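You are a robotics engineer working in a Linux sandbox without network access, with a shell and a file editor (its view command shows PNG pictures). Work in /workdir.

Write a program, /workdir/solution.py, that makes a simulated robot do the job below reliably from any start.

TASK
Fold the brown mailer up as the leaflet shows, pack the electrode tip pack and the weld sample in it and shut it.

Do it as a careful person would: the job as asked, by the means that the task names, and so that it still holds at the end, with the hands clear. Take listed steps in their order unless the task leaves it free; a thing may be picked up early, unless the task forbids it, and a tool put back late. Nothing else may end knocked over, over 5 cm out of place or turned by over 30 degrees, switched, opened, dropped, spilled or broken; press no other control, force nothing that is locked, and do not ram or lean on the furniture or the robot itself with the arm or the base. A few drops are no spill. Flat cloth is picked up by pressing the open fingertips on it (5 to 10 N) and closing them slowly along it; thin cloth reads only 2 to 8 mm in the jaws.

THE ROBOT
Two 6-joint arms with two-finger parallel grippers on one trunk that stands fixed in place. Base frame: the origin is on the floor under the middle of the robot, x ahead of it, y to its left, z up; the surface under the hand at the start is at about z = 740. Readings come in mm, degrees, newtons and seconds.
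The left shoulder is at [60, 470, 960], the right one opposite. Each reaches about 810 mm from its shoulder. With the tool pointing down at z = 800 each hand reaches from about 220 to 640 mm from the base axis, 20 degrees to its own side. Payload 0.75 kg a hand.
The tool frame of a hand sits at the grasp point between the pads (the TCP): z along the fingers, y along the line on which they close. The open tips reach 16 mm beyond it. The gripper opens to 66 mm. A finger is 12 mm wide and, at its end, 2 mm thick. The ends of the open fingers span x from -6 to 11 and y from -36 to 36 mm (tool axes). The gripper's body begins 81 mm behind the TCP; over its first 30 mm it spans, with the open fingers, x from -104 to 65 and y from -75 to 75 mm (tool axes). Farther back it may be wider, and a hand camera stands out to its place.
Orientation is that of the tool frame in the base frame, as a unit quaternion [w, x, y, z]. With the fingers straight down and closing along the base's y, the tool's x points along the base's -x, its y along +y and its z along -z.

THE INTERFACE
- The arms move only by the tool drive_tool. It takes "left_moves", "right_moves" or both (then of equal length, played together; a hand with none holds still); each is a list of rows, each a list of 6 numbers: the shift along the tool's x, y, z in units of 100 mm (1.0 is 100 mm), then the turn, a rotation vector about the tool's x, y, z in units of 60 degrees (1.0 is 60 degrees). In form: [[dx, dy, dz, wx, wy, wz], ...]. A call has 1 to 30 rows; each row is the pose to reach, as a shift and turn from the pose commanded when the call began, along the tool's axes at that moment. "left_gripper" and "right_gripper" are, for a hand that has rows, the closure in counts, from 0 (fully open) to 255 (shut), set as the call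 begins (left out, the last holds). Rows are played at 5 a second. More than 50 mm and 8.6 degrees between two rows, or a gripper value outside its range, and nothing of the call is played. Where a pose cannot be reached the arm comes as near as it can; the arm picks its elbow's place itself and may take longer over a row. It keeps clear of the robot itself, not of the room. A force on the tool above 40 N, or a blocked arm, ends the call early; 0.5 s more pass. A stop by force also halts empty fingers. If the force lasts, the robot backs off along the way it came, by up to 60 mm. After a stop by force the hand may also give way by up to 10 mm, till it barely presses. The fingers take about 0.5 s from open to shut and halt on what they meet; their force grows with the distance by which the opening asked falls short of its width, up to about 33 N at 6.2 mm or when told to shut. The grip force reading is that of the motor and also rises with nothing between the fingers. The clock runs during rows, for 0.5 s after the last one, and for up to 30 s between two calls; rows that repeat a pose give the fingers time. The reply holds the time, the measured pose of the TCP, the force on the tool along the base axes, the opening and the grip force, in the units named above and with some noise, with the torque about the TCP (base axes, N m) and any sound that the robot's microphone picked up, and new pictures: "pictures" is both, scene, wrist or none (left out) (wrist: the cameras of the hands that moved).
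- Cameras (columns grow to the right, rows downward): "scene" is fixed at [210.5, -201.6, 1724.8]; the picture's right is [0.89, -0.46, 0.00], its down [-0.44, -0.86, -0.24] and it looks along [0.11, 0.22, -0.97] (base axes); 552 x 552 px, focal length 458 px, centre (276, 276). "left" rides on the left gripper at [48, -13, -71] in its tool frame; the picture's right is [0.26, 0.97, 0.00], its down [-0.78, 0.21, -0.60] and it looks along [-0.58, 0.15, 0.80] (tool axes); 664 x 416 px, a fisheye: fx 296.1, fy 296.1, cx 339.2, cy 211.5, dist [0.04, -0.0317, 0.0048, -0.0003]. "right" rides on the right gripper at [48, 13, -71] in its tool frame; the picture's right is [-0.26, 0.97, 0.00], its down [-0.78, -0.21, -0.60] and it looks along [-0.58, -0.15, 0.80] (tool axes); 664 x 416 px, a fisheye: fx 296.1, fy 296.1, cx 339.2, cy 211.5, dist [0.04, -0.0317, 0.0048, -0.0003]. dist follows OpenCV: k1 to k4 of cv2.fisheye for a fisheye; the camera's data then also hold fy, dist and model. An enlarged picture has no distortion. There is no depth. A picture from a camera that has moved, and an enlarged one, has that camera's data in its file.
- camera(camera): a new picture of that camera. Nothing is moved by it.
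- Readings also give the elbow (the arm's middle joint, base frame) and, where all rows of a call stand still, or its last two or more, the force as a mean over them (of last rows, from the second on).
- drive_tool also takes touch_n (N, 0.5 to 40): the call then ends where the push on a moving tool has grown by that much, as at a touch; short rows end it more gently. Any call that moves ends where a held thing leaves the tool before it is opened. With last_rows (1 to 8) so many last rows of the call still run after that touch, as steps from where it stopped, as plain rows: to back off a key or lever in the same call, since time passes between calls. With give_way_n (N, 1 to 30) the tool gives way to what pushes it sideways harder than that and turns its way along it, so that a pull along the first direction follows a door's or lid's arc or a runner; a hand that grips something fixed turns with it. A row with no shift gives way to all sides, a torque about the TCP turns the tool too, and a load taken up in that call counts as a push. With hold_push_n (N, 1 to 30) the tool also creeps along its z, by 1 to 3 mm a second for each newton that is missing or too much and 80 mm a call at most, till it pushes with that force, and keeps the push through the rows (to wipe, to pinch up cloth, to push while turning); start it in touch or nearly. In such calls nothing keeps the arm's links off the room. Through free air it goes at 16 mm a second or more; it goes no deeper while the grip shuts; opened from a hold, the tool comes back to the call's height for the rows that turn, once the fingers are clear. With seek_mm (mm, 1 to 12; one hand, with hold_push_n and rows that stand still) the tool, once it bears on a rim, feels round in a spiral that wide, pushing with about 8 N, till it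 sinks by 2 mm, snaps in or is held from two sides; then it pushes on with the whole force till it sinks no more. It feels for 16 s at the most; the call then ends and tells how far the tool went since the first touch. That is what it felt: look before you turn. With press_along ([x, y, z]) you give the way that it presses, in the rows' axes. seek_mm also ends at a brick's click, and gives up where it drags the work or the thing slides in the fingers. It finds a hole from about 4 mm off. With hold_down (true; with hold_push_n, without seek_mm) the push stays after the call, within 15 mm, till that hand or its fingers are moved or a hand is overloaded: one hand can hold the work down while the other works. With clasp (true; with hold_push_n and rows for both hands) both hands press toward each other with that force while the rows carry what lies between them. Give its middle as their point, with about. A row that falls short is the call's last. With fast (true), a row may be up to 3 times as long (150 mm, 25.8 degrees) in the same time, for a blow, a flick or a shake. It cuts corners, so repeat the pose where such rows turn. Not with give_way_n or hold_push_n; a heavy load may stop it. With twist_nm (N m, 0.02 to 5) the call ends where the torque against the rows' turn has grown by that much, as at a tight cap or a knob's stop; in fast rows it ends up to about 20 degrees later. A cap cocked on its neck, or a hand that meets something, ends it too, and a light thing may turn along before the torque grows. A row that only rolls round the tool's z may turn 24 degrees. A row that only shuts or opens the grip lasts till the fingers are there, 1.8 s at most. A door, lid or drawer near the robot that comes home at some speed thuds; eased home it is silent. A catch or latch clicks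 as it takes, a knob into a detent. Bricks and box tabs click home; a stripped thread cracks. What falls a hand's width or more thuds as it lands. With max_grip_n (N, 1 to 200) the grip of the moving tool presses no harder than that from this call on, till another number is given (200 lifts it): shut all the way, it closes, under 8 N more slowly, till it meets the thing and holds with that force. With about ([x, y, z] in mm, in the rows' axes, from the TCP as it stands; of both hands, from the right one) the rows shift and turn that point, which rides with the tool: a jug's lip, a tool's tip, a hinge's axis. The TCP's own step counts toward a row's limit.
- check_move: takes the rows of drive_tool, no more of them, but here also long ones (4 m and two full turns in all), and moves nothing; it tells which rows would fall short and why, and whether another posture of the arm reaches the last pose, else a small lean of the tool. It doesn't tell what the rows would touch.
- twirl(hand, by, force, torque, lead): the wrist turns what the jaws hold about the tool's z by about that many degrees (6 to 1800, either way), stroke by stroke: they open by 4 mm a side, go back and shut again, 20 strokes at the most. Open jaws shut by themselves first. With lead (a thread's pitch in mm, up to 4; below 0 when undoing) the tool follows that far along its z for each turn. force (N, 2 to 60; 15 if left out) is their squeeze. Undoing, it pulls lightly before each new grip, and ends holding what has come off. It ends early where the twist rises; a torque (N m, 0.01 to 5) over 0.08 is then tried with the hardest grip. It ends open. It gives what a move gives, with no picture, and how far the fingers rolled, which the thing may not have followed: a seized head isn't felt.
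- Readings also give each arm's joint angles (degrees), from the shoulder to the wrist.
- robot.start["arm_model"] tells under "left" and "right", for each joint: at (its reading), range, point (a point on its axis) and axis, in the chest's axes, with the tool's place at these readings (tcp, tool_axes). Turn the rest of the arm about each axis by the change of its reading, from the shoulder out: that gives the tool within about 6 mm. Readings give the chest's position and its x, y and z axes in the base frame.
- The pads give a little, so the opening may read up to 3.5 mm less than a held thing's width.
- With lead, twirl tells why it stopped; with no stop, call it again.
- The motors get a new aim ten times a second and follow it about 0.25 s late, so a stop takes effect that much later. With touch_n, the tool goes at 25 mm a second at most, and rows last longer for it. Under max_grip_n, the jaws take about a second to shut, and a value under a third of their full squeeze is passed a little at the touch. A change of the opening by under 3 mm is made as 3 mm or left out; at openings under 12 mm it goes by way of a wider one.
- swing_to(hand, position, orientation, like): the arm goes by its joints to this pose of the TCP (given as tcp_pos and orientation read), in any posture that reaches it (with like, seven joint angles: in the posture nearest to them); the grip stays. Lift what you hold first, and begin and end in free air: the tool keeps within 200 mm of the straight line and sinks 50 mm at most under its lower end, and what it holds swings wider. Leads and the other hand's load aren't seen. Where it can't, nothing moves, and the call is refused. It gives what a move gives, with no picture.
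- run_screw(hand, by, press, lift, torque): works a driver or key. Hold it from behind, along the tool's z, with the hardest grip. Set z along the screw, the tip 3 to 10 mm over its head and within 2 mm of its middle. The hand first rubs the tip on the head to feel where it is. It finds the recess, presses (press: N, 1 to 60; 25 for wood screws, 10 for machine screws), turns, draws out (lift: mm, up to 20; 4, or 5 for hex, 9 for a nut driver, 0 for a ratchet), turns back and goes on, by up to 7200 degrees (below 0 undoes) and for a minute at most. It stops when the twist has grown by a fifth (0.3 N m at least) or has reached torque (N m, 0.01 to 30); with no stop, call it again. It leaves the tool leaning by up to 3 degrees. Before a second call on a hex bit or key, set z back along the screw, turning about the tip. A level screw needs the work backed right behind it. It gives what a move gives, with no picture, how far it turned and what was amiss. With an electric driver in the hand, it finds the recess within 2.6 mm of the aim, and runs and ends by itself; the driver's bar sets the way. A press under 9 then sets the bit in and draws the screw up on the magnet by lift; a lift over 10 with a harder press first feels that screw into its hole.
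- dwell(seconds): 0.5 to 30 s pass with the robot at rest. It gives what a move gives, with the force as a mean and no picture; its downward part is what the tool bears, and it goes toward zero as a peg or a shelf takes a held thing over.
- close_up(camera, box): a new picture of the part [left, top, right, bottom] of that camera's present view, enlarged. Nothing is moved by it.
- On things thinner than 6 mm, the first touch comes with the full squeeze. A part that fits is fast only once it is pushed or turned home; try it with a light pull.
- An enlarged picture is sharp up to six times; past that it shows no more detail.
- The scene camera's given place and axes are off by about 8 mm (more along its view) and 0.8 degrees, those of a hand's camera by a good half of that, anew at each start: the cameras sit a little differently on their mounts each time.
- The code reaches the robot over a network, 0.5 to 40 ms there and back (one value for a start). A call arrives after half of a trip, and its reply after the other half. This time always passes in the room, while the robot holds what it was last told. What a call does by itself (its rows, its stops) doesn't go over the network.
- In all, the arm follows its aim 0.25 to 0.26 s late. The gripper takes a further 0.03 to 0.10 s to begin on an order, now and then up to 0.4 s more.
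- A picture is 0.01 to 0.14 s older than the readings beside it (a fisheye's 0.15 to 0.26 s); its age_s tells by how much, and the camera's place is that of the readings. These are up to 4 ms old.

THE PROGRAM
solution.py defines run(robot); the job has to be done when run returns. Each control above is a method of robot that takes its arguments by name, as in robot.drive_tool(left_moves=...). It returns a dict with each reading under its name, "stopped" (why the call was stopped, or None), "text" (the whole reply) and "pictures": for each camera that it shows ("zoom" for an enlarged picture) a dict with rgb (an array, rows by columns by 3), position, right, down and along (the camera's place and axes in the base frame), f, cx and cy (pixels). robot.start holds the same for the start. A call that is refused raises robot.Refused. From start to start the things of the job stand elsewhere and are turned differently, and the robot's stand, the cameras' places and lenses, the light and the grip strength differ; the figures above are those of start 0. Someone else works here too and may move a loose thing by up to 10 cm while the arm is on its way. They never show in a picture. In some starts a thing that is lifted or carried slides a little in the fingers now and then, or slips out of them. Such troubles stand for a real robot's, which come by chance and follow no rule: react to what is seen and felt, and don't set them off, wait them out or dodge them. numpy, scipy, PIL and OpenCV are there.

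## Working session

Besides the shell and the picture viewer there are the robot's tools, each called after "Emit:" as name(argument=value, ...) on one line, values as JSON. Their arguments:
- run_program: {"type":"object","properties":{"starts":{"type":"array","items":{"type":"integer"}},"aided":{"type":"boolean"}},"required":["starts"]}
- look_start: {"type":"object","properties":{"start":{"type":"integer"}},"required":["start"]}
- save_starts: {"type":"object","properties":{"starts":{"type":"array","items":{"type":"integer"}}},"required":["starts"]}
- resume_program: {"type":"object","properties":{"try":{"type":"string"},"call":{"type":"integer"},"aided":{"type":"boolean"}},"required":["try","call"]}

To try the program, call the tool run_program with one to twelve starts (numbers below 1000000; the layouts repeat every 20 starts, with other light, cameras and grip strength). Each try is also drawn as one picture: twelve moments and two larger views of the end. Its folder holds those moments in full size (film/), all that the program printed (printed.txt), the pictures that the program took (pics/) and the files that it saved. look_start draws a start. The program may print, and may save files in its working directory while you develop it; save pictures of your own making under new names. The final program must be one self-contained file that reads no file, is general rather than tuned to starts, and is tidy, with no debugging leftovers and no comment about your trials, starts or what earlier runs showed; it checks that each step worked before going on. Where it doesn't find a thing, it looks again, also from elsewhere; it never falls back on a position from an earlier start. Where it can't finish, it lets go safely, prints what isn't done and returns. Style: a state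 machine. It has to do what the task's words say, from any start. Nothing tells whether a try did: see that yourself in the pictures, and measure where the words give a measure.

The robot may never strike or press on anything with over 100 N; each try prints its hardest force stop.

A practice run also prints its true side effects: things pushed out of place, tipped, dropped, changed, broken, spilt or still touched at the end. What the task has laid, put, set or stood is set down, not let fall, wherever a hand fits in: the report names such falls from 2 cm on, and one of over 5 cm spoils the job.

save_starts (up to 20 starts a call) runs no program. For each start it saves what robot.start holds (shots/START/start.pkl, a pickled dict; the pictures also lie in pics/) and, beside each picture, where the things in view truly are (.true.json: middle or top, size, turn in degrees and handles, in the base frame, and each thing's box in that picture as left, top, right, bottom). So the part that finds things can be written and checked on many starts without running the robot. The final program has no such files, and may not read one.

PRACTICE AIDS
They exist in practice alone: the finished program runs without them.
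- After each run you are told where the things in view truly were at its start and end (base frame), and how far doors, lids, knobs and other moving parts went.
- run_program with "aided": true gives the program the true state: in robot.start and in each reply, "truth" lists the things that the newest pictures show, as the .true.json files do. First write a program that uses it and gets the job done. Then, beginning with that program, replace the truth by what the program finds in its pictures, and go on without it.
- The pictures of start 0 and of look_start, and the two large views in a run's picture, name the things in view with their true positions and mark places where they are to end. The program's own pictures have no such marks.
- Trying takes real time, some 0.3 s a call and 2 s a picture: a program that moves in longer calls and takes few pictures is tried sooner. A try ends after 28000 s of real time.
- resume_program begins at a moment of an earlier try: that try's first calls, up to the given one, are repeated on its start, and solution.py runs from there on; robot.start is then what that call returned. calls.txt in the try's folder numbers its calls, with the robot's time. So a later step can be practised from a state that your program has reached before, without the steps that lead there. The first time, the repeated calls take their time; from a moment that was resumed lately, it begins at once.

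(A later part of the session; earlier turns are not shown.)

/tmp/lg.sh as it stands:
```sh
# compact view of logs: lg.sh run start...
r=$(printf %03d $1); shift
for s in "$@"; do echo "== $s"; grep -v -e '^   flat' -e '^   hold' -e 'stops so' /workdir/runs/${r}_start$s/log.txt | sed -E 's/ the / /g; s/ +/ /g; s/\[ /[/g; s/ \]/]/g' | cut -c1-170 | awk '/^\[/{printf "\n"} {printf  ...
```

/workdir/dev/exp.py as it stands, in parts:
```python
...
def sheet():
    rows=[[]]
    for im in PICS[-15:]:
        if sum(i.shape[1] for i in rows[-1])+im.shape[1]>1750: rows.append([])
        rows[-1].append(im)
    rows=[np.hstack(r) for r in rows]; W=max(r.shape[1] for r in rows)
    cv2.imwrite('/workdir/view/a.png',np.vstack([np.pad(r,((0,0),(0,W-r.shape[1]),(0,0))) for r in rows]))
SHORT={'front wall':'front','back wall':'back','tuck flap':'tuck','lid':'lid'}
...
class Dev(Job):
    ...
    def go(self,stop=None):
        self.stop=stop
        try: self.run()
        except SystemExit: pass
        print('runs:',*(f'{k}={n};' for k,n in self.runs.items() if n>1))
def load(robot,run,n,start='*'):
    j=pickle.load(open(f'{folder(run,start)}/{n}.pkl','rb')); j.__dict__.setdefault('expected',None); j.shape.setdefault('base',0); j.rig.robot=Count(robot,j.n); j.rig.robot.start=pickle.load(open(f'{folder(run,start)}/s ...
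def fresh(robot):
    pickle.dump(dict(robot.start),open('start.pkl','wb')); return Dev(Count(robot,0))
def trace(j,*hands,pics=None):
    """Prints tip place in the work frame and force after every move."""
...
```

Emit:
run_program(starts=[0,2,3,5])

```text
start 0: the program ran to its end; ended at 858 s after 574 calls; force stops 0; side effects: none; picture: runs/057_start0/film.png
truly, at the start (base frame, mm): brown mailer middle [438.0, 52.0, 741.0], turned -159.0 degrees; electrode tip pack middle [382.0, -266.0, 748.0], turned -143.0 degrees; brown mailer inside top [440.0, 48.0, 743.0], turned -159.0 degrees; weld sample middle [363.0, 298.0, 748.0], turned -150.0 degrees; brown mailer right lid wing middle [404.0, -121.0, 741.0], turned to 0.0 degrees (shut 90.0, open 0.0); brown mailer right back ear middle [371.0, -53.0, 741.0], turned to 0.0 degrees (shut 90.0, open 0.0); brown mailer right wall top middle [303.0, 1.0, 741.0], turned to -0.0 degrees (shut 90.0, open 0.0); brown mailer right inner wall middle [273.0, -11.0, 741.0], turned to -0.0 degrees (shut 90.0, open 0.0); brown mailer right outer wall middle [333.0, 12.0, 741.0], turned to -0.0 degrees (shut 90.0, open 0.0); brown mailer lid middle [491.0, -88.0, 741.0], turned to -0.0 degrees (shut 90.0, open 0.0); brown mailer back wall middle [465.0, -19.0, 741.0], turned to -0.0 degrees (shut 90.0, open 0.0); brown mailer tuck flap middle [516.0, -154.0, 741.0], turned to -0.0 degrees (shut 90.0, open 0.0); brown mailer right front ear middle [318.0, 86.0, 741.0], turned to -0.0 degrees (shut 90.0, open 0.0); brown mailer front wall middle [412.0, 122.0, 741.0], turned to 0.0 degrees (shut 90.0, open 0.0); brown mailer left lid wing middle [578.0, -55.0, 741.0], turned to 0.0 degrees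 (shut 90.0, open 0.0); brown mailer left front ear middle [506.0, 156.0, 741.0], turned to -0.0 degrees (shut 90.0, open 0.0)
truly, at the end (base frame, mm): brown mailer middle [386.0, 8.0, 741.0], turned -87.0 degrees; brown mailer left wall top middle [382.0, 88.0, 800.0], turned to 81.5 degrees (shut 90.0, open 0.0); brown mailer left outer wall middle [382.0, 91.0, 771.0], turned to 89.6 degrees (shut 90.0, open 0.0); brown mailer left inner wall middle [383.0, 84.0, 772.0], turned to 97.7 degrees (shut 90.0, open 0.0); brown mailer right wall top middle [390.0, -73.0, 800.0], turned to 77.8 degrees (shut 90.0, open 0.0); brown mailer left lid wing middle [385.0, 78.0, 777.0], turned to 93.3 degrees (shut 90.0, open 0.0); brown mailer right outer wall middle [390.0, -76.0, 771.0], turned to 89.6 degrees (shut 90.0, open 0.0); brown mailer right inner wall middle [390.0, -69.0, 773.0], turned to 101.4 degrees (shut 90.0, open 0.0); brown mailer right lid wing middle [391.0, -63.0, 777.0], turned to 94.3 degrees (shut 90.0, open 0.0); brown mailer lid middle [387.0, 8.0, 797.0], turned to 91.5 degrees (shut 90.0, open 0.0); brown mailer tuck flap middle [342.0, 5.0, 770.0], turned to 88.0 degrees (shut 90.0, open 0.0); brown mailer front wall middle [339.0, 5.0, 770.0], turned to 89.2 degrees (shut 90.0, open 0.0); brown mailer back wall middle [432.0, 10.0, 771.0], turned to 91.2 degrees (shut 90.0, open 0.0)
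truly, parts that move: brown mailer right lid wing turns from 90 (shut) to 0 (open) degrees: 0 at the start, 0 to 172 on the way, 94.3 at the end; brown mailer right back ear turns from 90 (shut) to 0 (open) degrees: 0 at the start, -22.3 to 172 on the way, 89.4 at the end; brown mailer right wall top turns from 90 (shut) to 0 (open) degrees: -0 at the start, -1.3 to 85.2 on the way, 77.8 at the end; brown mailer right inner wall turns from 90 (shut) to 0 (open) degrees: -0 at the start, -0.5 to 112 on the way, 101.4 at the end; brown mailer right outer wall turns from 90 (shut) to 0 (open) degrees: -0 at the start, -0 to 90.6 on the way, 89.6 at the end; brown mailer lid turns from 90 (shut) to 0 (open) degrees: -0 at the start, -69.5 to 91.5 on the way, 91.5 at the end; brown mailer back wall turns from 90 (shut) to 0 (open) degrees: -0 at the start, -0.1 to 145.9 on the way, 91.2 at the end; brown mailer tuck flap turns from 90 (shut) to 0 (open) degrees: -0 at the start, -0 to 113 on the way, 88 at the end
calibrate the cameras
put the weld sample aside
put the electrode tip pack aside
see the mailer
turn the blank sideways
see the mailer
raise the front wall
see the mailer
raise the back wall
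see the mailer
turn the front to the robot
see the mailer
fold the left ears
see the mailer
fold the right ears
see the mailer
lock the right side wall
see the mailer
lock the left side wall
see the mailer
fold the left wing
see the mailer
fold the right wing
see the mailer
fold the tuck flap
see the mailer
pack the electrode tip pack
trying to pack the electrode tip pack: the fingers came down on the electrode tip pack
see the mailer
pack the electrode tip pack
see the mailer
pack the weld sample
see the mailer
shut the lid
see the mailer
done: the mailer is folded, packed and shut

start 2: the program ran to its end; ended at 776 s after 517 calls; force stops 1, the hardest at 40 N; side effects: none; picture: runs/057_start2/film.png
truly, at the start (base frame, mm): brown mailer middle [363.0, 127.0, 741.0], turned 38.0 degrees; electrode tip pack middle [400.0, -275.0, 748.0], turned -136.0 degrees; brown mailer inside top [360.0, 130.0, 743.0], turned 38.0 degrees; weld sample middle [440.0, 329.0, 748.0], turned 46.0 degrees; brown mailer left front ear middle [330.0, 7.0, 741.0], turned to -0.0 degrees (shut 90.0, open 0.0); brown mailer left wall top middle [249.0, 38.0, 741.0], turned to -0.0 degrees (shut 90.0, open 0.0); brown mailer left inner wall middle [224.0, 18.0, 741.0], turned to -0.0 degrees (shut 90.0, open 0.0); brown mailer left outer wall middle [274.0, 58.0, 741.0], turned to -0.0 degrees (shut 90.0, open 0.0); brown mailer front wall middle [409.0, 68.0, 741.0], turned to 0.0 degrees (shut 90.0, open 0.0); brown mailer right back ear middle [396.0, 247.0, 741.0], turned to 0.0 degrees (shut 90.0, open 0.0); brown mailer back wall middle [316.0, 187.0, 741.0], turned to -0.0 degrees (shut 90.0, open 0.0); brown mailer left back ear middle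 [238.0, 124.0, 741.0], turned to 0.0 degrees (shut 90.0, open 0.0); brown mailer right lid wing middle [344.0, 302.0, 741.0], turned to 0.0 degrees (shut 90.0, open 0.0); brown mailer lid middle [271.0, 245.0, 741.0], turned to -0.0 degrees (shut 90.0, open 0.0); brown mailer right outer wall middle [451.0, 196.0, 741.0], turned to -0.0 degrees (shut 90.0, open 0.0); brown mailer right wall top middle [477.0, 216.0, 741.0], turned to -0.0 degrees (shut 90.0, open 0.0)
truly, at the end (base frame, mm): brown mailer middle [377.0, -1.0, 741.0], turned -90.0 degrees; electrode tip pack middle [393.0, -392.0, 748.0], turned -91.0 degrees; brown mailer inside top [381.0, -1.0, 743.0], turned -90.0 degrees; weld sample middle [396.0, 382.0, 748.0], turned 90.0 degrees; brown mailer left inner wall middle [376.0, 175.0, 743.0], turned to -0.0 degrees (shut 90.0, open 0.0); brown mailer right wall top middle [377.0, -120.0, 791.0], turned to 46.7 degrees (shut 90.0, open 0.0); brown mailer left wall top middle [377.0, 144.0, 742.0], turned to 0.1 degrees (shut 90.0, open 0.0); brown mailer left lid wing middle [446.0, 92.0, 842.0], turned to 0.4 degrees (shut 90.0, open 0.0); brown mailer right lid wing middle [446.0, -94.0, 842.0], turned to 0.9 degrees (shut 90.0, open 0.0); brown mailer right inner wall middle [377.0, -92.0, 800.0], turned to 67.9 degrees (shut 90.0, open 0.0); brown mailer right outer wall middle [377.0, -102.0, 764.0], turned to 51.9 degrees (shut 90.0, open 0.0); brown mailer left outer wall middle [377.0, 112.0, 742.0], turned to 0.6 degrees (shut 90.0, open 0.0); brown mailer right front ear middle [348.0, -81.0, 771.0], turned to 89.3 degrees (shut 90.0, open 0.0); brown mailer left front ear middle [347.0, 78.0, 771.0], turned to 93.8 degrees (shut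 90.0, open 0.0); brown mailer right back ear middle [410.0, -82.0, 773.0], turned to 86.8 degrees (shut 90.0, open 0.0); brown mailer left back ear middle [410.0, 78.0, 773.0], turned to 94.0 degrees (shut 90.0, open 0.0)
truly, parts that move: brown mailer left front ear turns from 90 (shut) to 0 (open) degrees: -0 at the start, -15.1 to 172 on the way, 93.8 at the end; brown mailer left wall top turns from 90 (shut) to 0 (open) degrees: -0 at the start, -1.3 to 0.1 on the way, 0.1 at the end; brown mailer left inner wall turns from 90 (shut) to 0 (open) degrees: -0 at the start, -0.4 to -0 on the way, -0 at the end; brown mailer left outer wall turns from 90 (shut) to 0 (open) degrees: -0 at the start, -0 to 1.3 on the way, 0.6 at the end; brown mailer front wall turns from 90 (shut) to 0 (open) degrees: 0 at the start, -0.9 to 142 on the way, 84.5 at the end; brown mailer right back ear turns from 90 (shut) to 0 (open) degrees: 0 at the start, -13.6 to 172 on the way, 86.8 at the end; brown mailer back wall turns from 90 (shut) to 0 (open) degrees: -0 at the start, -0 to 142.8 on the way, 77.3 at the end; brown mailer left back ear turns from 90 (shut) to 0 (open) degrees: 0 at the start, -13.6 to 172 on the way, 94 at the end
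calibrate the cameras
put the weld sample aside
put the electrode tip pack aside
see the mailer
turn the blank sideways
see the mailer
raise the front wall
see the mailer
raise the back wall
trying to raise the back wall: a move was cut short: stopped in row 6 (left hand): the force on the tool passed its limit at 40 N (the readings are from after the stop); the commanded pose is now the measured one
see the mailer
raise the back wall
see the mailer
turn the front to the robot
see the mailer
fold the left ears
see the mailer
fold the right ears
see the mailer
lock the right side wall
see the mailer
lock the right side wall
see the mailer
lock the right side wall
see the mailer
lock the right side wall
see the mailer
not done: could not lock the right side wall, nor do what comes after it

start 3: the program ran to its end; ended at 798 s after 530 calls; force stops 0; side effects: none; picture: runs/057_start3/film.png
truly, at the start (base frame, mm): brown mailer middle [336.0, -30.0, 741.0], turned -12.0 degrees; electrode tip pack middle [292.0, -233.0, 748.0], turned 71.0 degrees; brown mailer inside top [337.0, -26.0, 743.0], turned -12.0 degrees; weld sample middle [392.0, 254.0, 748.0], turned 14.0 degrees; brown mailer tuck flap middle [381.0, 185.0, 741.0], turned to -0.0 degrees (shut 90.0, open 0.0); brown mailer lid middle [367.0, 116.0, 741.0], turned to -0.0 degrees (shut 90.0, open 0.0); brown mailer left lid wing middle [276.0, 135.0, 741.0], turned to 0.0 degrees (shut 90.0, open 0.0); brown mailer right lid wing middle [458.0, 97.0, 741.0], turned to 0.0 degrees (shut 90.0, open 0.0); brown mailer back wall middle [352.0, 44.0, 741.0], turned to -0.0 degrees (shut 90.0, open 0.0); brown mailer left back ear middle [253.0, 63.0, 741.0], turned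 to 0.0 degrees (shut 90.0, open 0.0); brown mailer right back ear middle [449.0, 22.0, 741.0], turned to 0.0 degrees (shut 90.0, open 0.0); brown mailer front wall middle [321.0, -104.0, 741.0], turned to 0.0 degrees (shut 90.0, open 0.0); brown mailer right front ear middle [419.0, -123.0, 741.0], turned to -0.0 degrees (shut 90.0, open 0.0); brown mailer left front ear middle [224.0, -82.0, 741.0], turned to -0.0 degrees (shut 90.0, open 0.0); brown mailer left outer wall middle [226.0, -7.0, 741.0], turned to -0.0 degrees (shut 90.0, open 0.0); brown mailer right outer wall middle [447.0, -53.0, 741.0], turned to -0.0 degrees (shut 90.0, open 0.0)
truly, at the end (base frame, mm): brown mailer middle [383.0, -4.0, 741.0], turned -90.0 degrees; brown mailer right wall top middle [383.0, -84.0, 800.0], turned to 80.1 degrees (shut 90.0, open 0.0); brown mailer left wall top middle [383.0, 76.0, 800.0], turned to 82.7 degrees (shut 90.0, open 0.0); brown mailer right outer wall middle [383.0, -87.0, 771.0], turned to 89.6 degrees (shut 90.0, open 0.0); brown mailer left outer wall middle [383.0, 80.0, 771.0], turned to 89.6 degrees (shut 90.0, open 0.0); brown mailer right inner wall middle [383.0, -80.0, 772.0], turned to 99.1 degrees (shut 90.0, open 0.0); brown mailer left inner wall middle [383.0, 72.0, 772.0], turned to 96.5 degrees (shut 90.0, open 0.0); brown mailer left lid wing middle [385.0, 66.0, 777.0], turned to 94.4 degrees (shut 90.0, open 0.0); brown mailer lid middle [384.0, -4.0, 797.0], turned to 91.5 degrees (shut 90.0, open 0.0); brown mailer front wall middle [336.0, -4.0, 770.0], turned to 89.2 degrees (shut 90.0, open 0.0); brown mailer tuck flap middle [339.0, -4.0, 770.0], turned to 88.0 degrees (shut 90.0, open 0.0); brown mailer back wall middle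 [429.0, -4.0, 771.0], turned to 91.2 degrees (shut 90.0, open 0.0); leaflet middle [719.0, 133.0, 873.0], turned -81.0 degrees
truly, parts that move: brown mailer tuck flap turns from 90 (shut) to 0 (open) degrees: -0 at the start, -0 to 112.3 on the way, 88 at the end; brown mailer lid turns from 90 (shut) to 0 (open) degrees: -0 at the start, -71.6 to 91.5 on the way, 91.5 at the end; brown mailer left lid wing turns from 90 (shut) to 0 (open) degrees: 0 at the start, 0 to 172 on the way, 94.4 at the end; brown mailer right lid wing turns from 90 (shut) to 0 (open) degrees: 0 at the start, -4.2 to 172 on the way, 94.9 at the end; brown mailer back wall turns from 90 (shut) to 0 (open) degrees: -0 at the start, -0 to 144.8 on the way, 91.2 at the end; brown mailer left back ear turns from 90 (shut) to 0 (open) degrees: 0 at the start, -19.3 to 172 on the way, 89.4 at the end; brown mailer right back ear turns from 90 (shut) to 0 (open) degrees: 0 at the start, -19.3 to 172 on the way, 89.4 at the end; brown mailer front wall turns from 90 (shut) to 0 (open) degrees: 0 at the start, -0.4 to 141.1 on the way, 89.2 at the end
calibrate the cameras
put the weld sample aside
put the electrode tip pack aside
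see the mailer
turn the blank sideways
see the mailer
raise the front wall
see the mailer
raise the back wall
see the mailer
turn the front to the robot
see the mailer
fold the left ears
see the mailer
fold the right ears
see the mailer
lock the right side wall
see the mailer
lock the left side wall
see the mailer
fold the left wing
see the mailer
fold the right wing
see the mailer
fold the tuck flap
see the mailer
pack the electrode tip pack
see the mailer
pack the weld sample
see the mailer
shut the lid
see the mailer
done: the mailer is folded, packed and shut

start 5: the program ran to its end; ended at 571 s after 341 calls; force stops 0; side effects: none; picture: runs/057_start5/film.png
truly, at the start (base frame, mm): brown mailer middle [295.0, 46.0, 741.0], turned 32.0 degrees; electrode tip pack middle [230.0, -263.0, 748.0], turned -20.0 degrees; brown mailer inside top [292.0, 49.0, 743.0], turned 32.0 degrees; weld sample middle [404.0, 325.0, 748.0], turned -52.0 degrees; brown mailer right lid wing middle [295.0, 222.0, 741.0], turned to 0.0 degrees (shut 90.0, open 0.0); brown mailer right back ear middle [341.0, 161.0, 741.0], turned to 0.0 degrees (shut 90.0, open 0.0); brown mailer right inner wall middle [445.0, 139.0, 741.0], turned to -0.0 degrees (shut 90.0, open 0.0); brown mailer right wall top middle [418.0, 122.0, 741.0], turned to -0.0 degrees (shut 90.0, open 0.0); brown mailer left front ear middle [248.0, -69.0, 741.0], turned to -0.0 degrees (shut 90.0, open 0.0); brown mailer front wall middle [334.0, -18.0, 741.0], turned to 0.0 degrees (shut 90.0, open 0.0); brown mailer right outer wall middle [390.0, 105.0, 741.0], turned to -0.0 degrees (shut 90.0, open 0.0); brown mailer left outer wall middle [199.0, -13.0, 741.0], turned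 to -0.0 degrees (shut 90.0, open 0.0); brown mailer lid middle [216.0, 173.0, 741.0], turned to -0.0 degrees (shut 90.0, open 0.0); brown mailer back wall middle [255.0, 110.0, 741.0], turned to -0.0 degrees (shut 90.0, open 0.0); brown mailer right front ear middle [418.0, 36.0, 741.0], turned to -0.0 degrees (shut 90.0, open 0.0); brown mailer left wall top middle [171.0, -30.0, 741.0], turned to -0.0 degrees (shut 90.0, open 0.0)
truly, at the end (base frame, mm): brown mailer middle [359.0, -61.0, 756.0], turned -1.0 degrees; electrode tip pack middle [395.0, -386.0, 748.0], turned -90.0 degrees; brown mailer inside top [360.0, -57.0, 756.0], turned -1.0 degrees; weld sample middle [404.0, 382.0, 748.0], turned -92.0 degrees; brown mailer tuck flap middle [364.0, 156.0, 742.0], turned to 1.0 degrees (shut 90.0, open 0.0); brown mailer front wall middle [358.0, -105.0, 798.0], turned to 72.8 degrees (shut 90.0, open 0.0); brown mailer left front ear middle [258.0, -103.0, 797.0], turned to -0.8 degrees (shut 90.0, open 0.0); brown mailer right front ear middle [458.0, -107.0, 797.0], turned to 1.3 degrees (shut 90.0, open 0.0); brown mailer lid middle [363.0, 86.0, 742.0], turned to -0.2 degrees (shut 90.0, open 0.0); brown mailer left lid wing middle [270.0, 88.0, 742.0], turned to 1.0 degrees (shut 90.0, open 0.0); brown mailer right lid wing middle [454.0, 84.0, 751.0], turned to 26.0 degrees (shut 90.0, open 0.0); brown mailer left outer wall middle [247.0, -59.0, 756.0], turned to 0.9 degrees (shut 90.0, open 0.0); brown mailer right outer wall middle [472.0, -64.0, 756.0], turned to 0.0 degrees (shut 90.0, open 0.0); brown mailer left wall top middle [215.0, -58.0, 757.0], turned to 0.2 degrees (shut 90.0, open 0.0); brown mailer right wall top middle [504.0,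 -65.0, 756.0], turned to 0.0 degrees (shut 90.0, open 0.0); brown mailer left inner wall middle [183.0, -57.0, 757.0], turned to 0.2 degrees (shut 90.0, open 0.0)
truly, parts that move: brown mailer right lid wing turns from 90 (shut) to 0 (open) degrees: 0 at the start, 0 to 28.2 on the way, 26 at the end; brown mailer right back ear turns from 90 (shut) to 0 (open) degrees: 0 at the start, 0 to 0.2 on the way, 0.2 at the end; brown mailer right inner wall turns from 90 (shut) to 0 (open) degrees: -0 at the start, -0 to 1.4 on the way, 0.5 at the end; brown mailer right wall top turns from 90 (shut) to 0 (open) degrees: -0 at the start, -0.2 to 1.8 on the way, 0 at the end; brown mailer left front ear turns from 90 (shut) to 0 (open) degrees: -0 at the start, -6 to 0.4 on the way, -0.8 at the end; brown mailer front wall turns from 90 (shut) to 0 (open) degrees: 0 at the start, -0.9 to 137.7 on the way, 72.8 at the end; brown mailer right outer wall turns from 90 (shut) to 0 (open) degrees: -0 at the start, -3.9 to 3 on the way, 0 at the end; brown mailer left outer wall turns from 90 (shut) to 0 (open) degrees: -0 at the start, -0 to 1 on the way, 0.9 at the end
calibrate the cameras
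put the weld sample aside
put the electrode tip pack aside
see the mailer
turn the blank sideways
see the mailer
raise the front wall
see the mailer
raise the back wall
see the mailer
turn the blank sideways
see the mailer
raise the back wall
see the mailer
turn the blank sideways
see the mailer
raise the back wall
see the mailer
turn the blank sideways
see the mailer
raise the back wall
see the mailer
turn the blank sideways
see the mailer
not done: could not raise the back wall, nor do what comes after it
```

View /workdir/runs/057_start5/film.png

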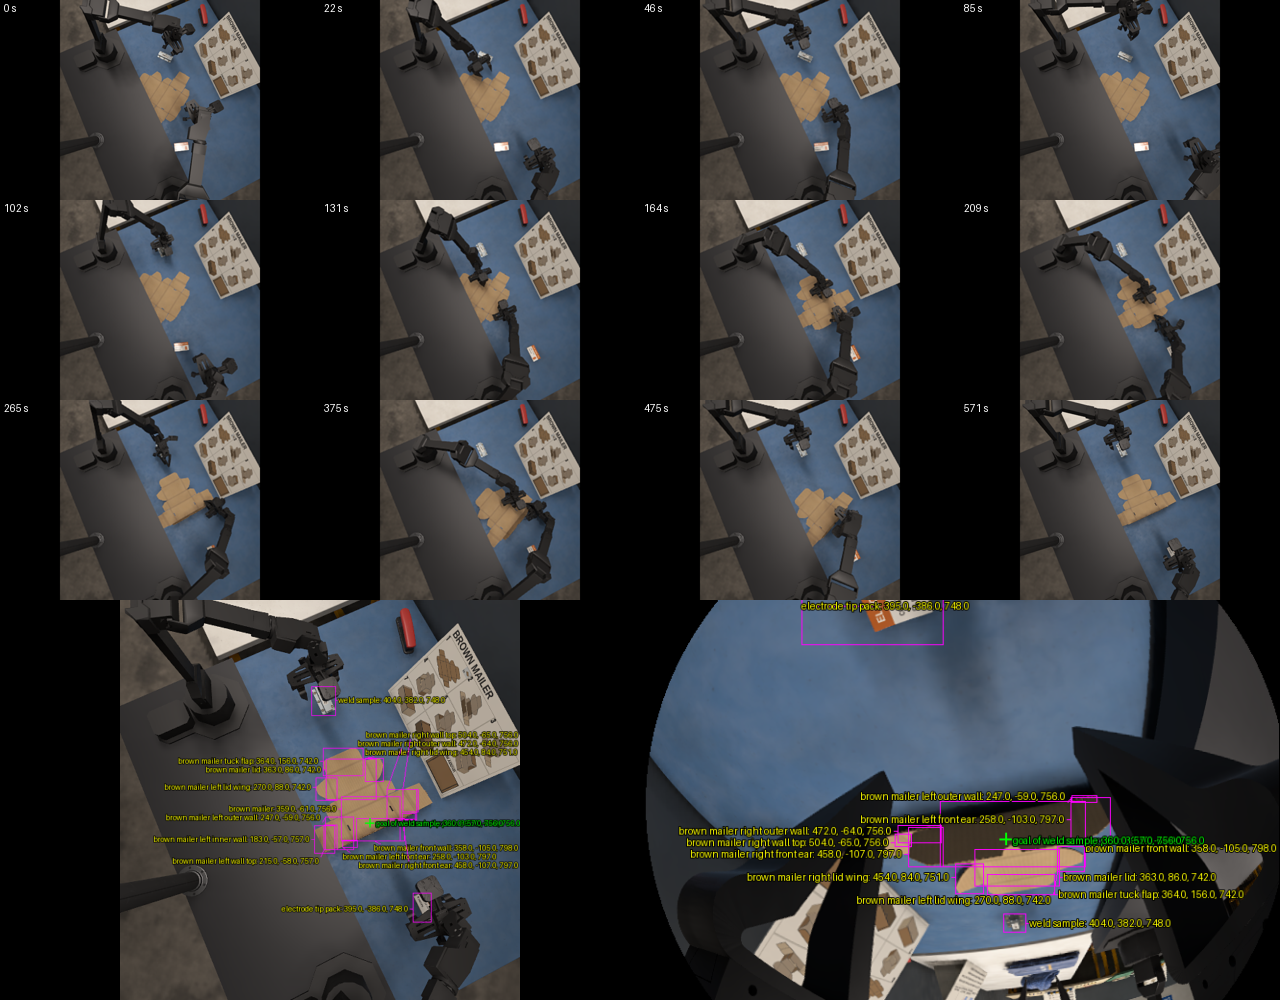

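```bash
cd /workdir; cp solution.py /workdir/solution_v1.py; ls runs/057_start5 runs/057_start5/film; ls runs/057_start5/pics | grep png | tr '\n' ' '; awk '{printf "%s:%s:%s ",$1,$2,substr($4,1,2)}' runs/057_start5/calls.txt | cut -d' ' -f115-230
```

```text
runs/057_start5:
calls.txt
film
film.png
pics
printed.txt
solution.py

runs/057_start5/film:
00_0s.png
01_22s.png
02_46s.png
03_85s.png
04_102s.png
05_131s.png
06_164s.png
07_209s.png
08_265s.png
09_375s.png
10_475s.png
11_571s.png
000_left.png 000_right.png 000_scene.png 003_scene.png 004_zoom.png 007_left.png 011_left.png 014_left.png 018_left.png 024_left.png 027_left.png 031_left.png 036_left.png 039_left.png 044_right.png 048_right.png 051_right.png 055_right.png 058_right.png 062_right.png 065_right.png 070_right.png 074_right.png 076_zoom.png 080_left.png 083_right.png 084_scene.png 087_left.png 091_right.png 092_scene.png 095_left.png 096_zoom.png 108_right.png 109_zoom.png 119_left.png 123_right.png 124_zoom.png 138_left.png 143_right.png 144_zoom.png 151_right.png 152_zoom.png 194_left.png 199_right.png 200_zoom.png 206_left.png 207_zoom.png 231_left.png 236_right.png 237_zoom.png 250_right.png 253_left.png 254_zoom.png 260_left.png 261_zoom.png 275_left.png 279_right.png 280_zoom.png 293_right.png 296_left.png 297_zoom.png 304_left.png 305_zoom.png 318_left.png 322_right.png 323_zoom.png 336_right.png 339_left.png 340_zoom.png 346_left.png 347_zoom.png 361_left.png 365_right.png 366_zoom.png 379_right.png 382_left.png 383_zoom.png 115:141.6:sw 116:142.8:dr 117:143.8:dw 118:143.8:ca 119:145.7:sw 120:146.8:dr 121:147.8:dw 122:147.9:ca 123:147.9:cl 124:149.8:sw 125:151.5:dr 126:152.6:dr 127:153.8:dr 128:154.9:dw 129:154.9:ca 130:154.9:cl 131:157.2:sw 132:158.7:dr 133:160.3:dr 134:162.0:dr 135:163.7:dr 136:166.9:dr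 137:177.4:dw 138:179.3:dr 139:181.7:dr 140:183.8:sw 141:185.5:dr 142:187.0:dr 143:188.8:dr 144:192.3:dr 145:193.8:dr 146:195.0:dr 147:196.1:dr 148:197.8:dr 149:199.0:dr 150:200.2:dr 151:201.1:dr 152:204.7:dr 153:205.8:dr 154:206.9:dr 155:208.1:dr 156:209.2:dr 157:210.3:dr 158:213.9:dr 159:224.4:dw 160:228.1:dr 161:229.3:dr 162:231.4:dr 163:233.0:sw 164:234.1:dr 165:235.1:dw 166:235.2:ca 167:237.2:sw 168:238.3:dr 169:239.3:dw 170:239.4:ca 171:239.4:cl 172:242.0:sw 173:243.7:dr 174:244.8:dr 175:246.0:dr 176:247.0:dw 177:247.0:ca 178:247.0:cl 179:249.4:sw 180:251.3:dr 181:252.8:dr 182:254.5:dr 183:259.9:dr 184:263.2:dr 185:264.9:dr 186:269.7:sw 187:270.6:sw 188:272.1:dr 189:278.7:dr 190:282.2:dr 191:297.8:dw 192:304.1:dr 193:305.2:dr 194:307.4:dr 195:310.8:sw 196:311.9:dr 197:312.9:dw 198:312.9:ca 199:314.8:sw 200:315.9:dr 201:316.9:dw 202:316.9:ca 203:316.9:cl 204:320.4:sw 205:322.8:sw 206:323.9:dr 207:325.0:dr 208:326.6:dr 209:329.1:dr 210:330.2:dr 211:331.7:dr 212:333.6:sw 213:334.7:dr 214:335.8:dw 215:335.8:ca 216:337.6:sw 217:338.6:dw 218:338.6:ca 219:338.6:cl 220:340.5:sw 221:342.3:dr 222:343.4:dr 223:344.5:dr 224:345.5:dw 225:345.6:ca 226:345.6:cl 227:347.9:sw 228:349.4:dr 229:356.2:dr 230:359.7:dr
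```

```bash
cd /workdir; cat > /tmp/sheet.py <<'E'
import sys,cv2,numpy as np,glob
d=sys.argv[1]; ims=[]
for n in sys.argv[2:]:
    f=glob.glob(f'/workdir/runs/{d}/pics/{n}_*.png')+glob.glob(f'/workdir/runs/{d}/film/{n}*.png') if not n.startswith('f') else glob.glob(f'/workdir/runs/{d}/film/{n[1:]}_*.png')
    im=cv2.imread(f[0]); im=(255*(im/255.)**.75).astype(np.uint8); H=400
    im=cv2.resize(im,(int(im.shape[1]*H/im.shape[0]),H),interpolation=cv2.INTER_AREA); cv2.putText(im,n,(5,18),0,.6,(0,255,255),2); ims.append(im)
rows=[[]]
for im in ims:
    if sum(i.shape[1] for i in rows[-1])+im.shape[1]>1700: rows.append([])
    rows[-1].append(im)
rows=[np.hstack(r) for r in rows]; W=max(r.shape[1] for r in rows)
cv2.imwrite('/workdir/view/a.png',np.vstack([np.pad(r,((0,0),(0,W-r.shape[1]),(0,0))) for r in rows]))
E
python3 /tmp/sheet.py 057_start5 200 207 237 254 261 f09 280 305
```

```text
(no output)
```

View /workdir/view/a.png

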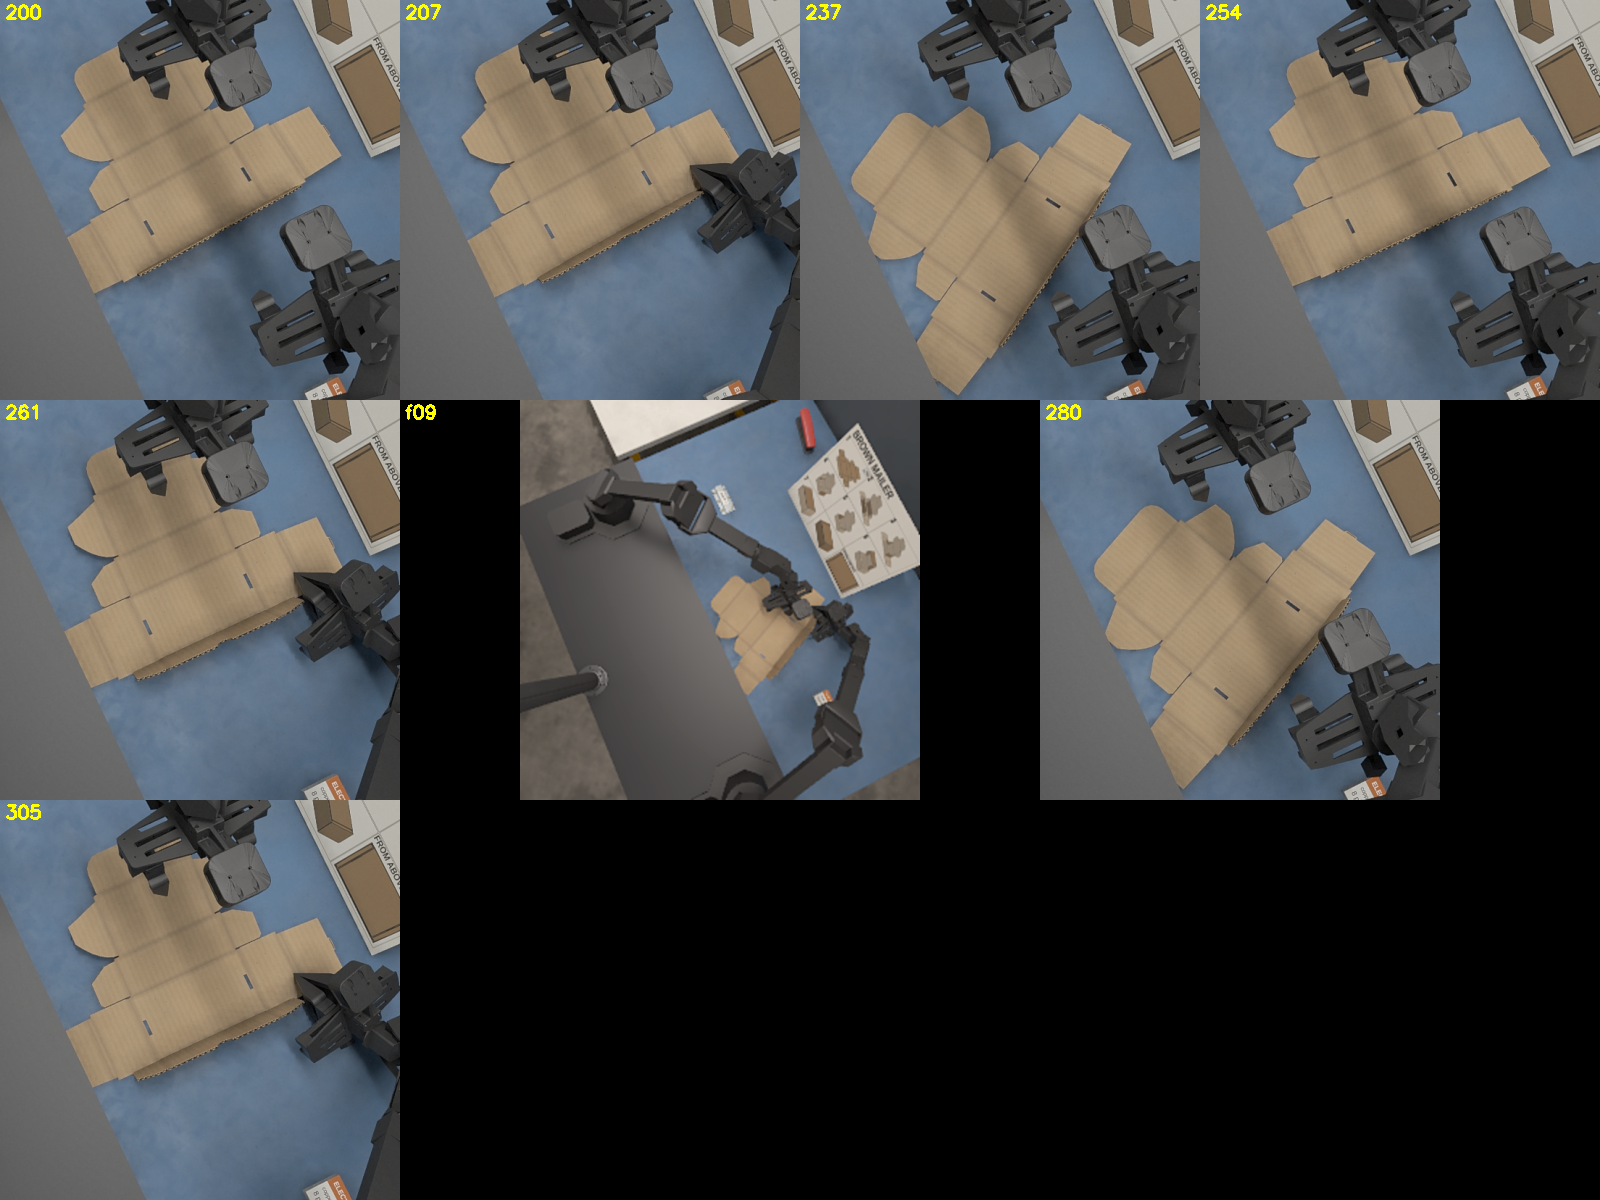

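```bash
cd /workdir; awk '{printf "%s:%s:%s ",$1,$2,substr($4,1,2)}' runs/057_start2/calls.txt | cut -d' ' -f155-200;  ls runs/057_start2/pics | grep -E 'zoom.png' | tr '\n' ' '; ls runs/057_start2/film
```

```text
155:207.3:dr 156:208.5:dr 157:209.6:dr 158:210.7:dr 159:214.3:dr 160:224.8:dw 161:228.6:dr 162:229.7:dr 163:231.8:dr 164:233.4:sw 165:234.5:dr 166:235.6:dw 167:235.6:ca 168:237.6:sw 169:238.8:dr 170:239.8:dw 171:239.8:ca 172:239.9:cl 173:242.4:sw 174:244.1:dr 175:245.3:dr 176:246.4:dr 177:247.4:dw 178:247.5:ca 179:247.5:cl 180:249.8:sw 181:251.6:dr 182:253.1:dr 183:254.7:dr 184:255.9:dr 185:258.4:dr 186:259.6:dr 187:262.1:dr 188:263.9:sw 189:265.1:dr 190:266.1:dw 191:266.1:ca 192:268.3:sw 193:269.4:dw 194:269.4:ca 195:269.4:cl 196:272.8:sw 197:274.5:dr 198:275.6:dr 199:276.8:dr 200:277.8:dw
004_zoom.png 076_zoom.png 096_zoom.png 109_zoom.png 124_zoom.png 145_zoom.png 153_zoom.png 201_zoom.png 208_zoom.png 226_zoom.png 233_zoom.png 261_zoom.png 279_zoom.png 288_zoom.png 314_zoom.png 324_zoom.png 349_zoom.png 359_zoom.png 412_zoom.png 421_zoom.png 463_zoom.png 472_zoom.png 514_zoom.png 523_zoom.png 565_zoom.png 00_0s.png
01_34s.png
02_62s.png
03_89s.png
04_129s.png
05_188s.png
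06_238s.png
07_343s.png
08_472s.png
09_613s.png
10_681s.png
11_776s.png
```

```bash
cd /workdir; cat > solution.py <<'E'
import sys; sys.path.insert(0,'/workdir/dev')
from exp import *
def run(robot):
    j=fresh(robot); j.go(stop='raise the back')
    trace(j,'left','right')
    if abs(robot.start['truth'][0]['centre'][0]-295)<3: return
    j.go(stop='lock the')
E
python3 -c "
import json; print(json.load(open('/workdir/shots/5/pics/000_scene.true.json'))['things'][0])"
```

```text
{'name': 'brown mailer', 'centre': [295.0, 46.0, 741.0], 'size': [166.0, 93.0, 3.0], 'yaw': 32.0, 'tilt': 0, 'foot_top_z': [740.0, 743.0], 'box': [266, 235, 335, 313]}
```

Emit:
run_program(starts=[5,2], aided=true)

```text
start 5: the program ran to its end; ended at 240 s after 171 calls; force stops 0; side effects: none; picture: runs/058_start5/film.png
truly, at the start (base frame, mm): brown mailer middle [295.0, 46.0, 741.0], turned 32.0 degrees; electrode tip pack middle [230.0, -263.0, 748.0], turned -20.0 degrees; brown mailer inside top [292.0, 49.0, 743.0], turned 32.0 degrees; weld sample middle [404.0, 325.0, 748.0], turned -52.0 degrees; brown mailer right lid wing middle [295.0, 222.0, 741.0], turned to 0.0 degrees (shut 90.0, open 0.0); brown mailer right back ear middle [341.0, 161.0, 741.0], turned to 0.0 degrees (shut 90.0, open 0.0); brown mailer right inner wall middle [445.0, 139.0, 741.0], turned to -0.0 degrees (shut 90.0, open 0.0); brown mailer right wall top middle [418.0, 122.0, 741.0], turned to -0.0 degrees (shut 90.0, open 0.0); brown mailer left front ear middle [248.0, -69.0, 741.0], turned to -0.0 degrees (shut 90.0, open 0.0); brown mailer front wall middle [334.0, -18.0, 741.0], turned to 0.0 degrees (shut 90.0, open 0.0); brown mailer right outer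 wall middle [390.0, 105.0, 741.0], turned to -0.0 degrees (shut 90.0, open 0.0); brown mailer left outer wall middle [199.0, -13.0, 741.0], turned to -0.0 degrees (shut 90.0, open 0.0); brown mailer lid middle [216.0, 173.0, 741.0], turned to -0.0 degrees (shut 90.0, open 0.0); brown mailer back wall middle [255.0, 110.0, 741.0], turned to -0.0 degrees (shut 90.0, open 0.0); brown mailer right front ear middle [418.0, 36.0, 741.0], turned to -0.0 degrees (shut 90.0, open 0.0); brown mailer left wall top middle [171.0, -30.0, 741.0], turned to -0.0 degrees (shut 90.0, open 0.0)
truly, at the end (base frame, mm): brown mailer middle [360.0, -54.0, 747.0], turned 3.0 degrees; electrode tip pack middle [395.0, -387.0, 748.0], turned -91.0 degrees; brown mailer inside top [360.0, -50.0, 748.0], turned 3.0 degrees; weld sample middle [405.0, 381.0, 748.0], turned -91.0 degrees; brown mailer front wall middle [363.0, -101.0, 781.0], turned to 81.2 degrees (shut 90.0, open 0.0); brown mailer back wall middle [356.0, 21.0, 742.0], turned to 6.9 degrees (shut 90.0, open 0.0); brown mailer lid middle [353.0, 95.0, 742.0], turned to -0.0 degrees (shut 90.0, open 0.0); brown mailer right front ear middle [463.0, -96.0, 780.0], turned to -1.0 degrees (shut 90.0, open 0.0); brown mailer left front ear middle [263.0, -106.0, 780.0], turned to -1.0 degrees (shut 90.0, open 0.0); brown mailer right lid wing middle [445.0, 100.0, 742.0], turned to 0.2 degrees (shut 90.0, open 0.0); brown mailer right back ear middle [456.0, 25.0, 742.0], turned to 0.2 degrees (shut 90.0, open 0.0); brown mailer tuck flap middle [349.0, 165.0, 742.0], turned to -0.0 degrees (shut 90.0, open 0.0); brown mailer left lid wing middle [260.0, 90.0, 742.0], turned to 0.6 degrees (shut 90.0, open 0.0); brown mailer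 left back ear middle [257.0, 14.0, 742.0], turned to 0.7 degrees (shut 90.0, open 0.0); brown mailer right outer wall middle [473.0, -48.0, 747.0], turned to 0.1 degrees (shut 90.0, open 0.0); brown mailer right wall top middle [505.0, -46.0, 747.0], turned to -0.0 degrees (shut 90.0, open 0.0)
truly, parts that move: brown mailer right lid wing turns from 90 (shut) to 0 (open) degrees: 0 at the start, 0 to 0.2 on the way, 0.2 at the end; brown mailer right back ear turns from 90 (shut) to 0 (open) degrees: 0 at the start, 0 to 0.3 on the way, 0.2 at the end; brown mailer right inner wall turns from 90 (shut) to 0 (open) degrees: -0 at the start, -0 to -0 on the way, -0 at the end; brown mailer right wall top turns from 90 (shut) to 0 (open) degrees: -0 at the start, -0 to -0 on the way, -0 at the end; brown mailer left front ear turns from 90 (shut) to 0 (open) degrees: -0 at the start, -5.1 to -0 on the way, -1 at the end; brown mailer front wall turns from 90 (shut) to 0 (open) degrees: 0 at the start, -0.3 to 137.2 on the way, 81.2 at the end; brown mailer right outer wall turns from 90 (shut) to 0 (open) degrees: -0 at the start, -0 to 2.2 on the way, 0.1 at the end; brown mailer left outer wall turns from 90 (shut) to 0 (open) degrees: -0 at the start, -0 to 1.2 on the way, 0.3 at the end
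calibrate the cameras
put the weld sample aside
put the electrode tip pack aside
see the mailer
turn the blank sideways
see the mailer
raise the front wall
see the mailer
runs:

start 2: the program ran to its end; ended at 440 s after 286 calls; force stops 0; side effects: none; picture: runs/058_start2/film.png
truly, at the start (base frame, mm): brown mailer middle [363.0, 127.0, 741.0], turned 38.0 degrees; electrode tip pack middle [400.0, -275.0, 748.0], turned -136.0 degrees; brown mailer inside top [360.0, 130.0, 743.0], turned 38.0 degrees; weld sample middle [440.0, 329.0, 748.0], turned 46.0 degrees; brown mailer left front ear middle [330.0, 7.0, 741.0], turned to -0.0 degrees (shut 90.0, open 0.0); brown mailer left wall top middle [249.0, 38.0, 741.0], turned to -0.0 degrees (shut 90.0, open 0.0); brown mailer left inner wall middle [224.0, 18.0, 741.0], turned to -0.0 degrees (shut 90.0, open 0.0); brown mailer left outer wall middle [274.0, 58.0, 741.0], turned to -0.0 degrees (shut 90.0, open 0.0); brown mailer front wall middle [409.0, 68.0, 741.0], turned to 0.0 degrees (shut 90.0, open 0.0); brown mailer right back ear middle [396.0, 247.0, 741.0], turned to 0.0 degrees (shut 90.0, open 0.0); brown mailer back wall middle [316.0, 187.0, 741.0], turned to -0.0 degrees (shut 90.0, open 0.0); brown mailer left back ear middle [238.0, 124.0, 741.0], turned to 0.0 degrees (shut 90.0, open 0.0); brown mailer right lid wing middle [344.0, 302.0, 741.0], turned to 0.0 degrees (shut 90.0, open 0.0); brown mailer lid middle [271.0, 245.0, 741.0], turned to -0.0 degrees (shut 90.0, open 0.0); brown mailer right outer wall middle [451.0, 196.0, 741.0], turned to -0.0 degrees (shut 90.0, open 0.0); brown mailer right wall top middle [477.0, 216.0, 741.0], turned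 to -0.0 degrees (shut 90.0, open 0.0)
truly, at the end (base frame, mm): brown mailer middle [376.0, 0.0, 741.0], turned -89.0 degrees; electrode tip pack middle [394.0, -391.0, 748.0], turned -91.0 degrees; brown mailer inside top [380.0, 0.0, 743.0], turned -89.0 degrees; weld sample middle [396.0, 381.0, 748.0], turned 90.0 degrees; brown mailer right lid wing middle [440.0, -92.0, 843.0], turned to 0.7 degrees (shut 90.0, open 0.0); brown mailer left lid wing middle [437.0, 94.0, 843.0], turned to 0.8 degrees (shut 90.0, open 0.0); brown mailer tuck flap middle [450.0, 1.0, 912.0], turned to 0.9 degrees (shut 90.0, open 0.0); brown mailer lid middle [439.0, 1.0, 843.0], turned to -0.2 degrees (shut 90.0, open 0.0); brown mailer right back ear middle [408.0, -78.0, 772.0], turned to 93.7 degrees (shut 90.0, open 0.0); brown mailer left back ear middle [406.0, 79.0, 772.0], turned to 94.0 degrees (shut 90.0, open 0.0); brown mailer right front ear middle [348.0, -79.0, 771.0], turned to 94.3 degrees (shut 90.0, open 0.0); brown mailer left front ear middle [345.0, 78.0, 771.0], turned to 94.0 degrees (shut 90.0, open 0.0); brown mailer right outer wall middle [378.0, -112.0, 742.0], turned to 0.3 degrees (shut 90.0, open 0.0); brown mailer left wall top middle [374.0, 145.0, 742.0], turned to -0.1 degrees (shut 90.0, open 0.0); brown mailer left outer wall middle [374.0, 113.0, 742.0], turned to 0.4 degrees (shut 90.0, open 0.0); brown mailer right wall top middle [378.0, -145.0, 742.0], turned to -0.3 degrees (shut 90.0, open 0.0)
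truly, parts that move: brown mailer left front ear turns from 90 (shut) to 0 (open) degrees: -0 at the start, -12.2 to 172 on the way, 94 at the end; brown mailer left wall top turns from 90 (shut) to 0 (open) degrees: -0 at the start, -1.3 to -0 on the way, -0.1 at the end; brown mailer left inner wall turns from 90 (shut) to 0 (open) degrees: -0 at the start, -0.4 to -0 on the way, -0.3 at the end; brown mailer left outer wall turns from 90 (shut) to 0 (open) degrees: -0 at the start, -0 to 1.1 on the way, 0.4 at the end; brown mailer front wall turns from 90 (shut) to 0 (open) degrees: 0 at the start, -0.3 to 140.6 on the way, 83.7 at the end; brown mailer right back ear turns from 90 (shut) to 0 (open) degrees: 0 at the start, -13.2 to 172 on the way, 93.7 at the end; brown mailer back wall turns from 90 (shut) to 0 (open) degrees: -0 at the start, -0 to 142.6 on the way, 80.9 at the end; brown mailer left back ear turns from 90 (shut) to 0 (open) degrees: 0 at the start, -13.2 to 172 on the way, 94 at the end
calibrate the cameras
put the weld sample aside
put the electrode tip pack aside
see the mailer
turn the blank sideways
see the mailer
raise the front wall
see the mailer
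runs:
raise the back wall
see the mailer
turn the front to the robot
see the mailer
fold the left ears
see the mailer
fold the right ears
see the mailer
runs:
```

```bash
cd /workdir; bash /tmp/lg.sh 58 5; grep -v -E '^[0-9]' runs/058_start2/log.txt | cut -c1-160 | tail -n 22; grep -A22 -m1 'raise the back' runs/058_start2/log.txt | cut -c1-150
```

```text
== 5

[0 0s] calibrate camerasgauge (295,46,33) [0.3 -4.4] [-1.5 -0.1 0.2 1.9 1.8 0.9] [0.7 0.7 -0.6 -1.1 -1. -1.4]
[65 80s] put weld sample aside survey elec (237,-264,161) err [3.1 0.1] 0 weld (398,326,129) err [-2.1 -0.9] 0 pick weld 1 o23.4 [-0.6 0.3]
[89 105s] put electrode tip pack aside pick elec 1 o49.4 [-0.9 1.3] see[106] 3 (295,46,33) err [0.3 -0.1] -0.0
[106 126s] turn blank sideways see[123] 3 (363,-57,3) err [0.8 -0.3] 0.1
[123 149s] raise front wall see[130] 2 (364,-60,3) err [0.6 -0.3] -0.0 see[171] 3 (362,-53,4) err [0.7 0.2] -0.1 base=7 front=81/81 back=7/7
[106 124s] turn the blank sideways
   see[124] 3 (376,-54,2) err [0.1 0.7] -0.0
[124 150s] raise the front wall
   flat left lag [-2.7  3. ]
   see[131] 2 (377,-56,2) err [0.1 0. ] -0.1
   flat left lag [-3.2  3.2]
   flat left lag [-2.2  2.8]
   see[172] 3 (375,-48,4) err [ 0.1 -0. ] 0.3 base=7 front=84/83 back=7/7
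[172 241s] raise the back wall
   flat right lag [-1.4  3. ]
   see[179] 2 (375,-48,4) err [0.1 0.6] -0.2 back=7/7
   see[203] 3 (371,-89,19) err [-0.2  0.3] 0.1 base=-0 back=84/84
[203 314s] turn the front to the robot
   see[220] 3 (381,0,-90) err [ 1.  -0.1] -0.3
[220 341s] fold the left ears
   hold right o2.1 g33 lag [ 1.5 -0.3]
   see[229] 2 (380,-3,-90) err [0.1 0.6] 0.1
   see[253] 3 (380,-1,-90) err [ 0.5 -0.1] -0.1 fearL=96/94 bearL=97/94
[253 390s] fold the right ears
   hold left o2.1 g33 lag [1.2 0.2]
   see[262] 2 (380,4,-90) err [0.8 0.5] 0.2
   see[286] 3 (381,2,-89) err [0.6 0.7] -0.1 fearR=97/94 bearR=98/94
[172 241s] raise the back wall
174 l [ 22 110 229] e[ 1 -1  4] F[ 4 -4 -2] o66 r [140 -18  15] e[ 1  0 -3] F[-17  -9   6] o0
175 l [ 22 110 230] e[ 1 -1  5] F[ 5 -5 -2] o66 r [141 -16   9] e[2 2 3] F[-17  -9   9] o0
176 l [ 22 110 230] e[ 1 -1  5] F[ 4 -5 -2] o66 r [140 -17   9] e[1 1 3] F[15  6 11] o0
   flat right lag [-1.4  3. ]
   see[179] 2 (375,-48,4) err [0.1 0.6] -0.2 back=7/7
181 l [ 22 237  37] e[2 0 0] F[-7  4  5] o66 r [140 -17   9] e[1 1 3] F[ 7  2 12] o0
182 l [ 23 236  28] e[ 3 -1  4] F[-10   9  16] o65 r [140 -18   9] e[1 0 3] F[ 8  3 12] o0
183 l [ 27 215  28] e[7 4 0] F[-7  9  7] o66 r [140 -18   9] e[1 0 3] F[ 6  2 13] o0
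184 l [ 21 163 155] e[1 0 1] F[ 1  1 -7] o66 r [139 -17   9] e[0 1 3] F[ 4  2 13] o0
185 l [ 21 216  29] e[ 1  1 -1] F[-9  2  5] o66 r [139 -17   9] e[0 1 3] F[ 4  2 13] o0
186 l [ 19 281 117] e[-1  1  1] F[ 8 -3 -6] o66 r [138 -17   9] e[-1  1  3] F[ 4  0 12] o0
188 l [ 34 255  11] e[2 0 1] F[-8  2  6] o0 r [138 -17   9] e[-1  1  3] F[ 2  1 13] o0
190 l [ 59 -21  41] e[ 4 -2 10] F[-11  14  10] o0 r [138 -17   9] e[-1  1  3] F[ 2  1 14] o0
192 l [ 32 200 150] e[0 0 0] F[ 9 -6 -6] o0 r [137 -16   9] e[-2  1  3] F[ 0  0 13] o0
193 l [ 32 201 150] e[0 1 0] F[ 8 -5 -6] o0 r [142 -17   9] e[3 1 3] F[-17  -8   9] o0
194 l [ 31 201 150] e[-1  1  0] F[ 8 -5 -6] o0 r [ 164 -118   97] e[ 0 -2 -5] F[ 7  2 -6] o0
196 l [ 31 201 150] e[-1  1  0] F[ 7 -4 -5] o0 r [  10 -119  222] e[ 1 -1  0] F[12  7  1] o66
200 l [ 20 119 225] e[ 0 -1  0] F[-10  11  -3] o66 r [   9 -119  222] e[ 0 -2  1] F[10  6  1] o66
   see[203] 3 (371,-89,19) err [-0.2  0.3] 0.1 base=-0 back=84/84
[203 314s] turn the front to the robot
206 l [115 403 170] e[ 2 -2  0] F[ 9 -3 -2] o66 r [ 34 -48  71] e[-1 -1  0] F[4 3 4] o44
207 l [115 403 170] e[ 2 -2  0] F[ 8 -3 -1] o66 r [ 34 -47  36] e[-1  0  0] F[4 3 4] o44
```

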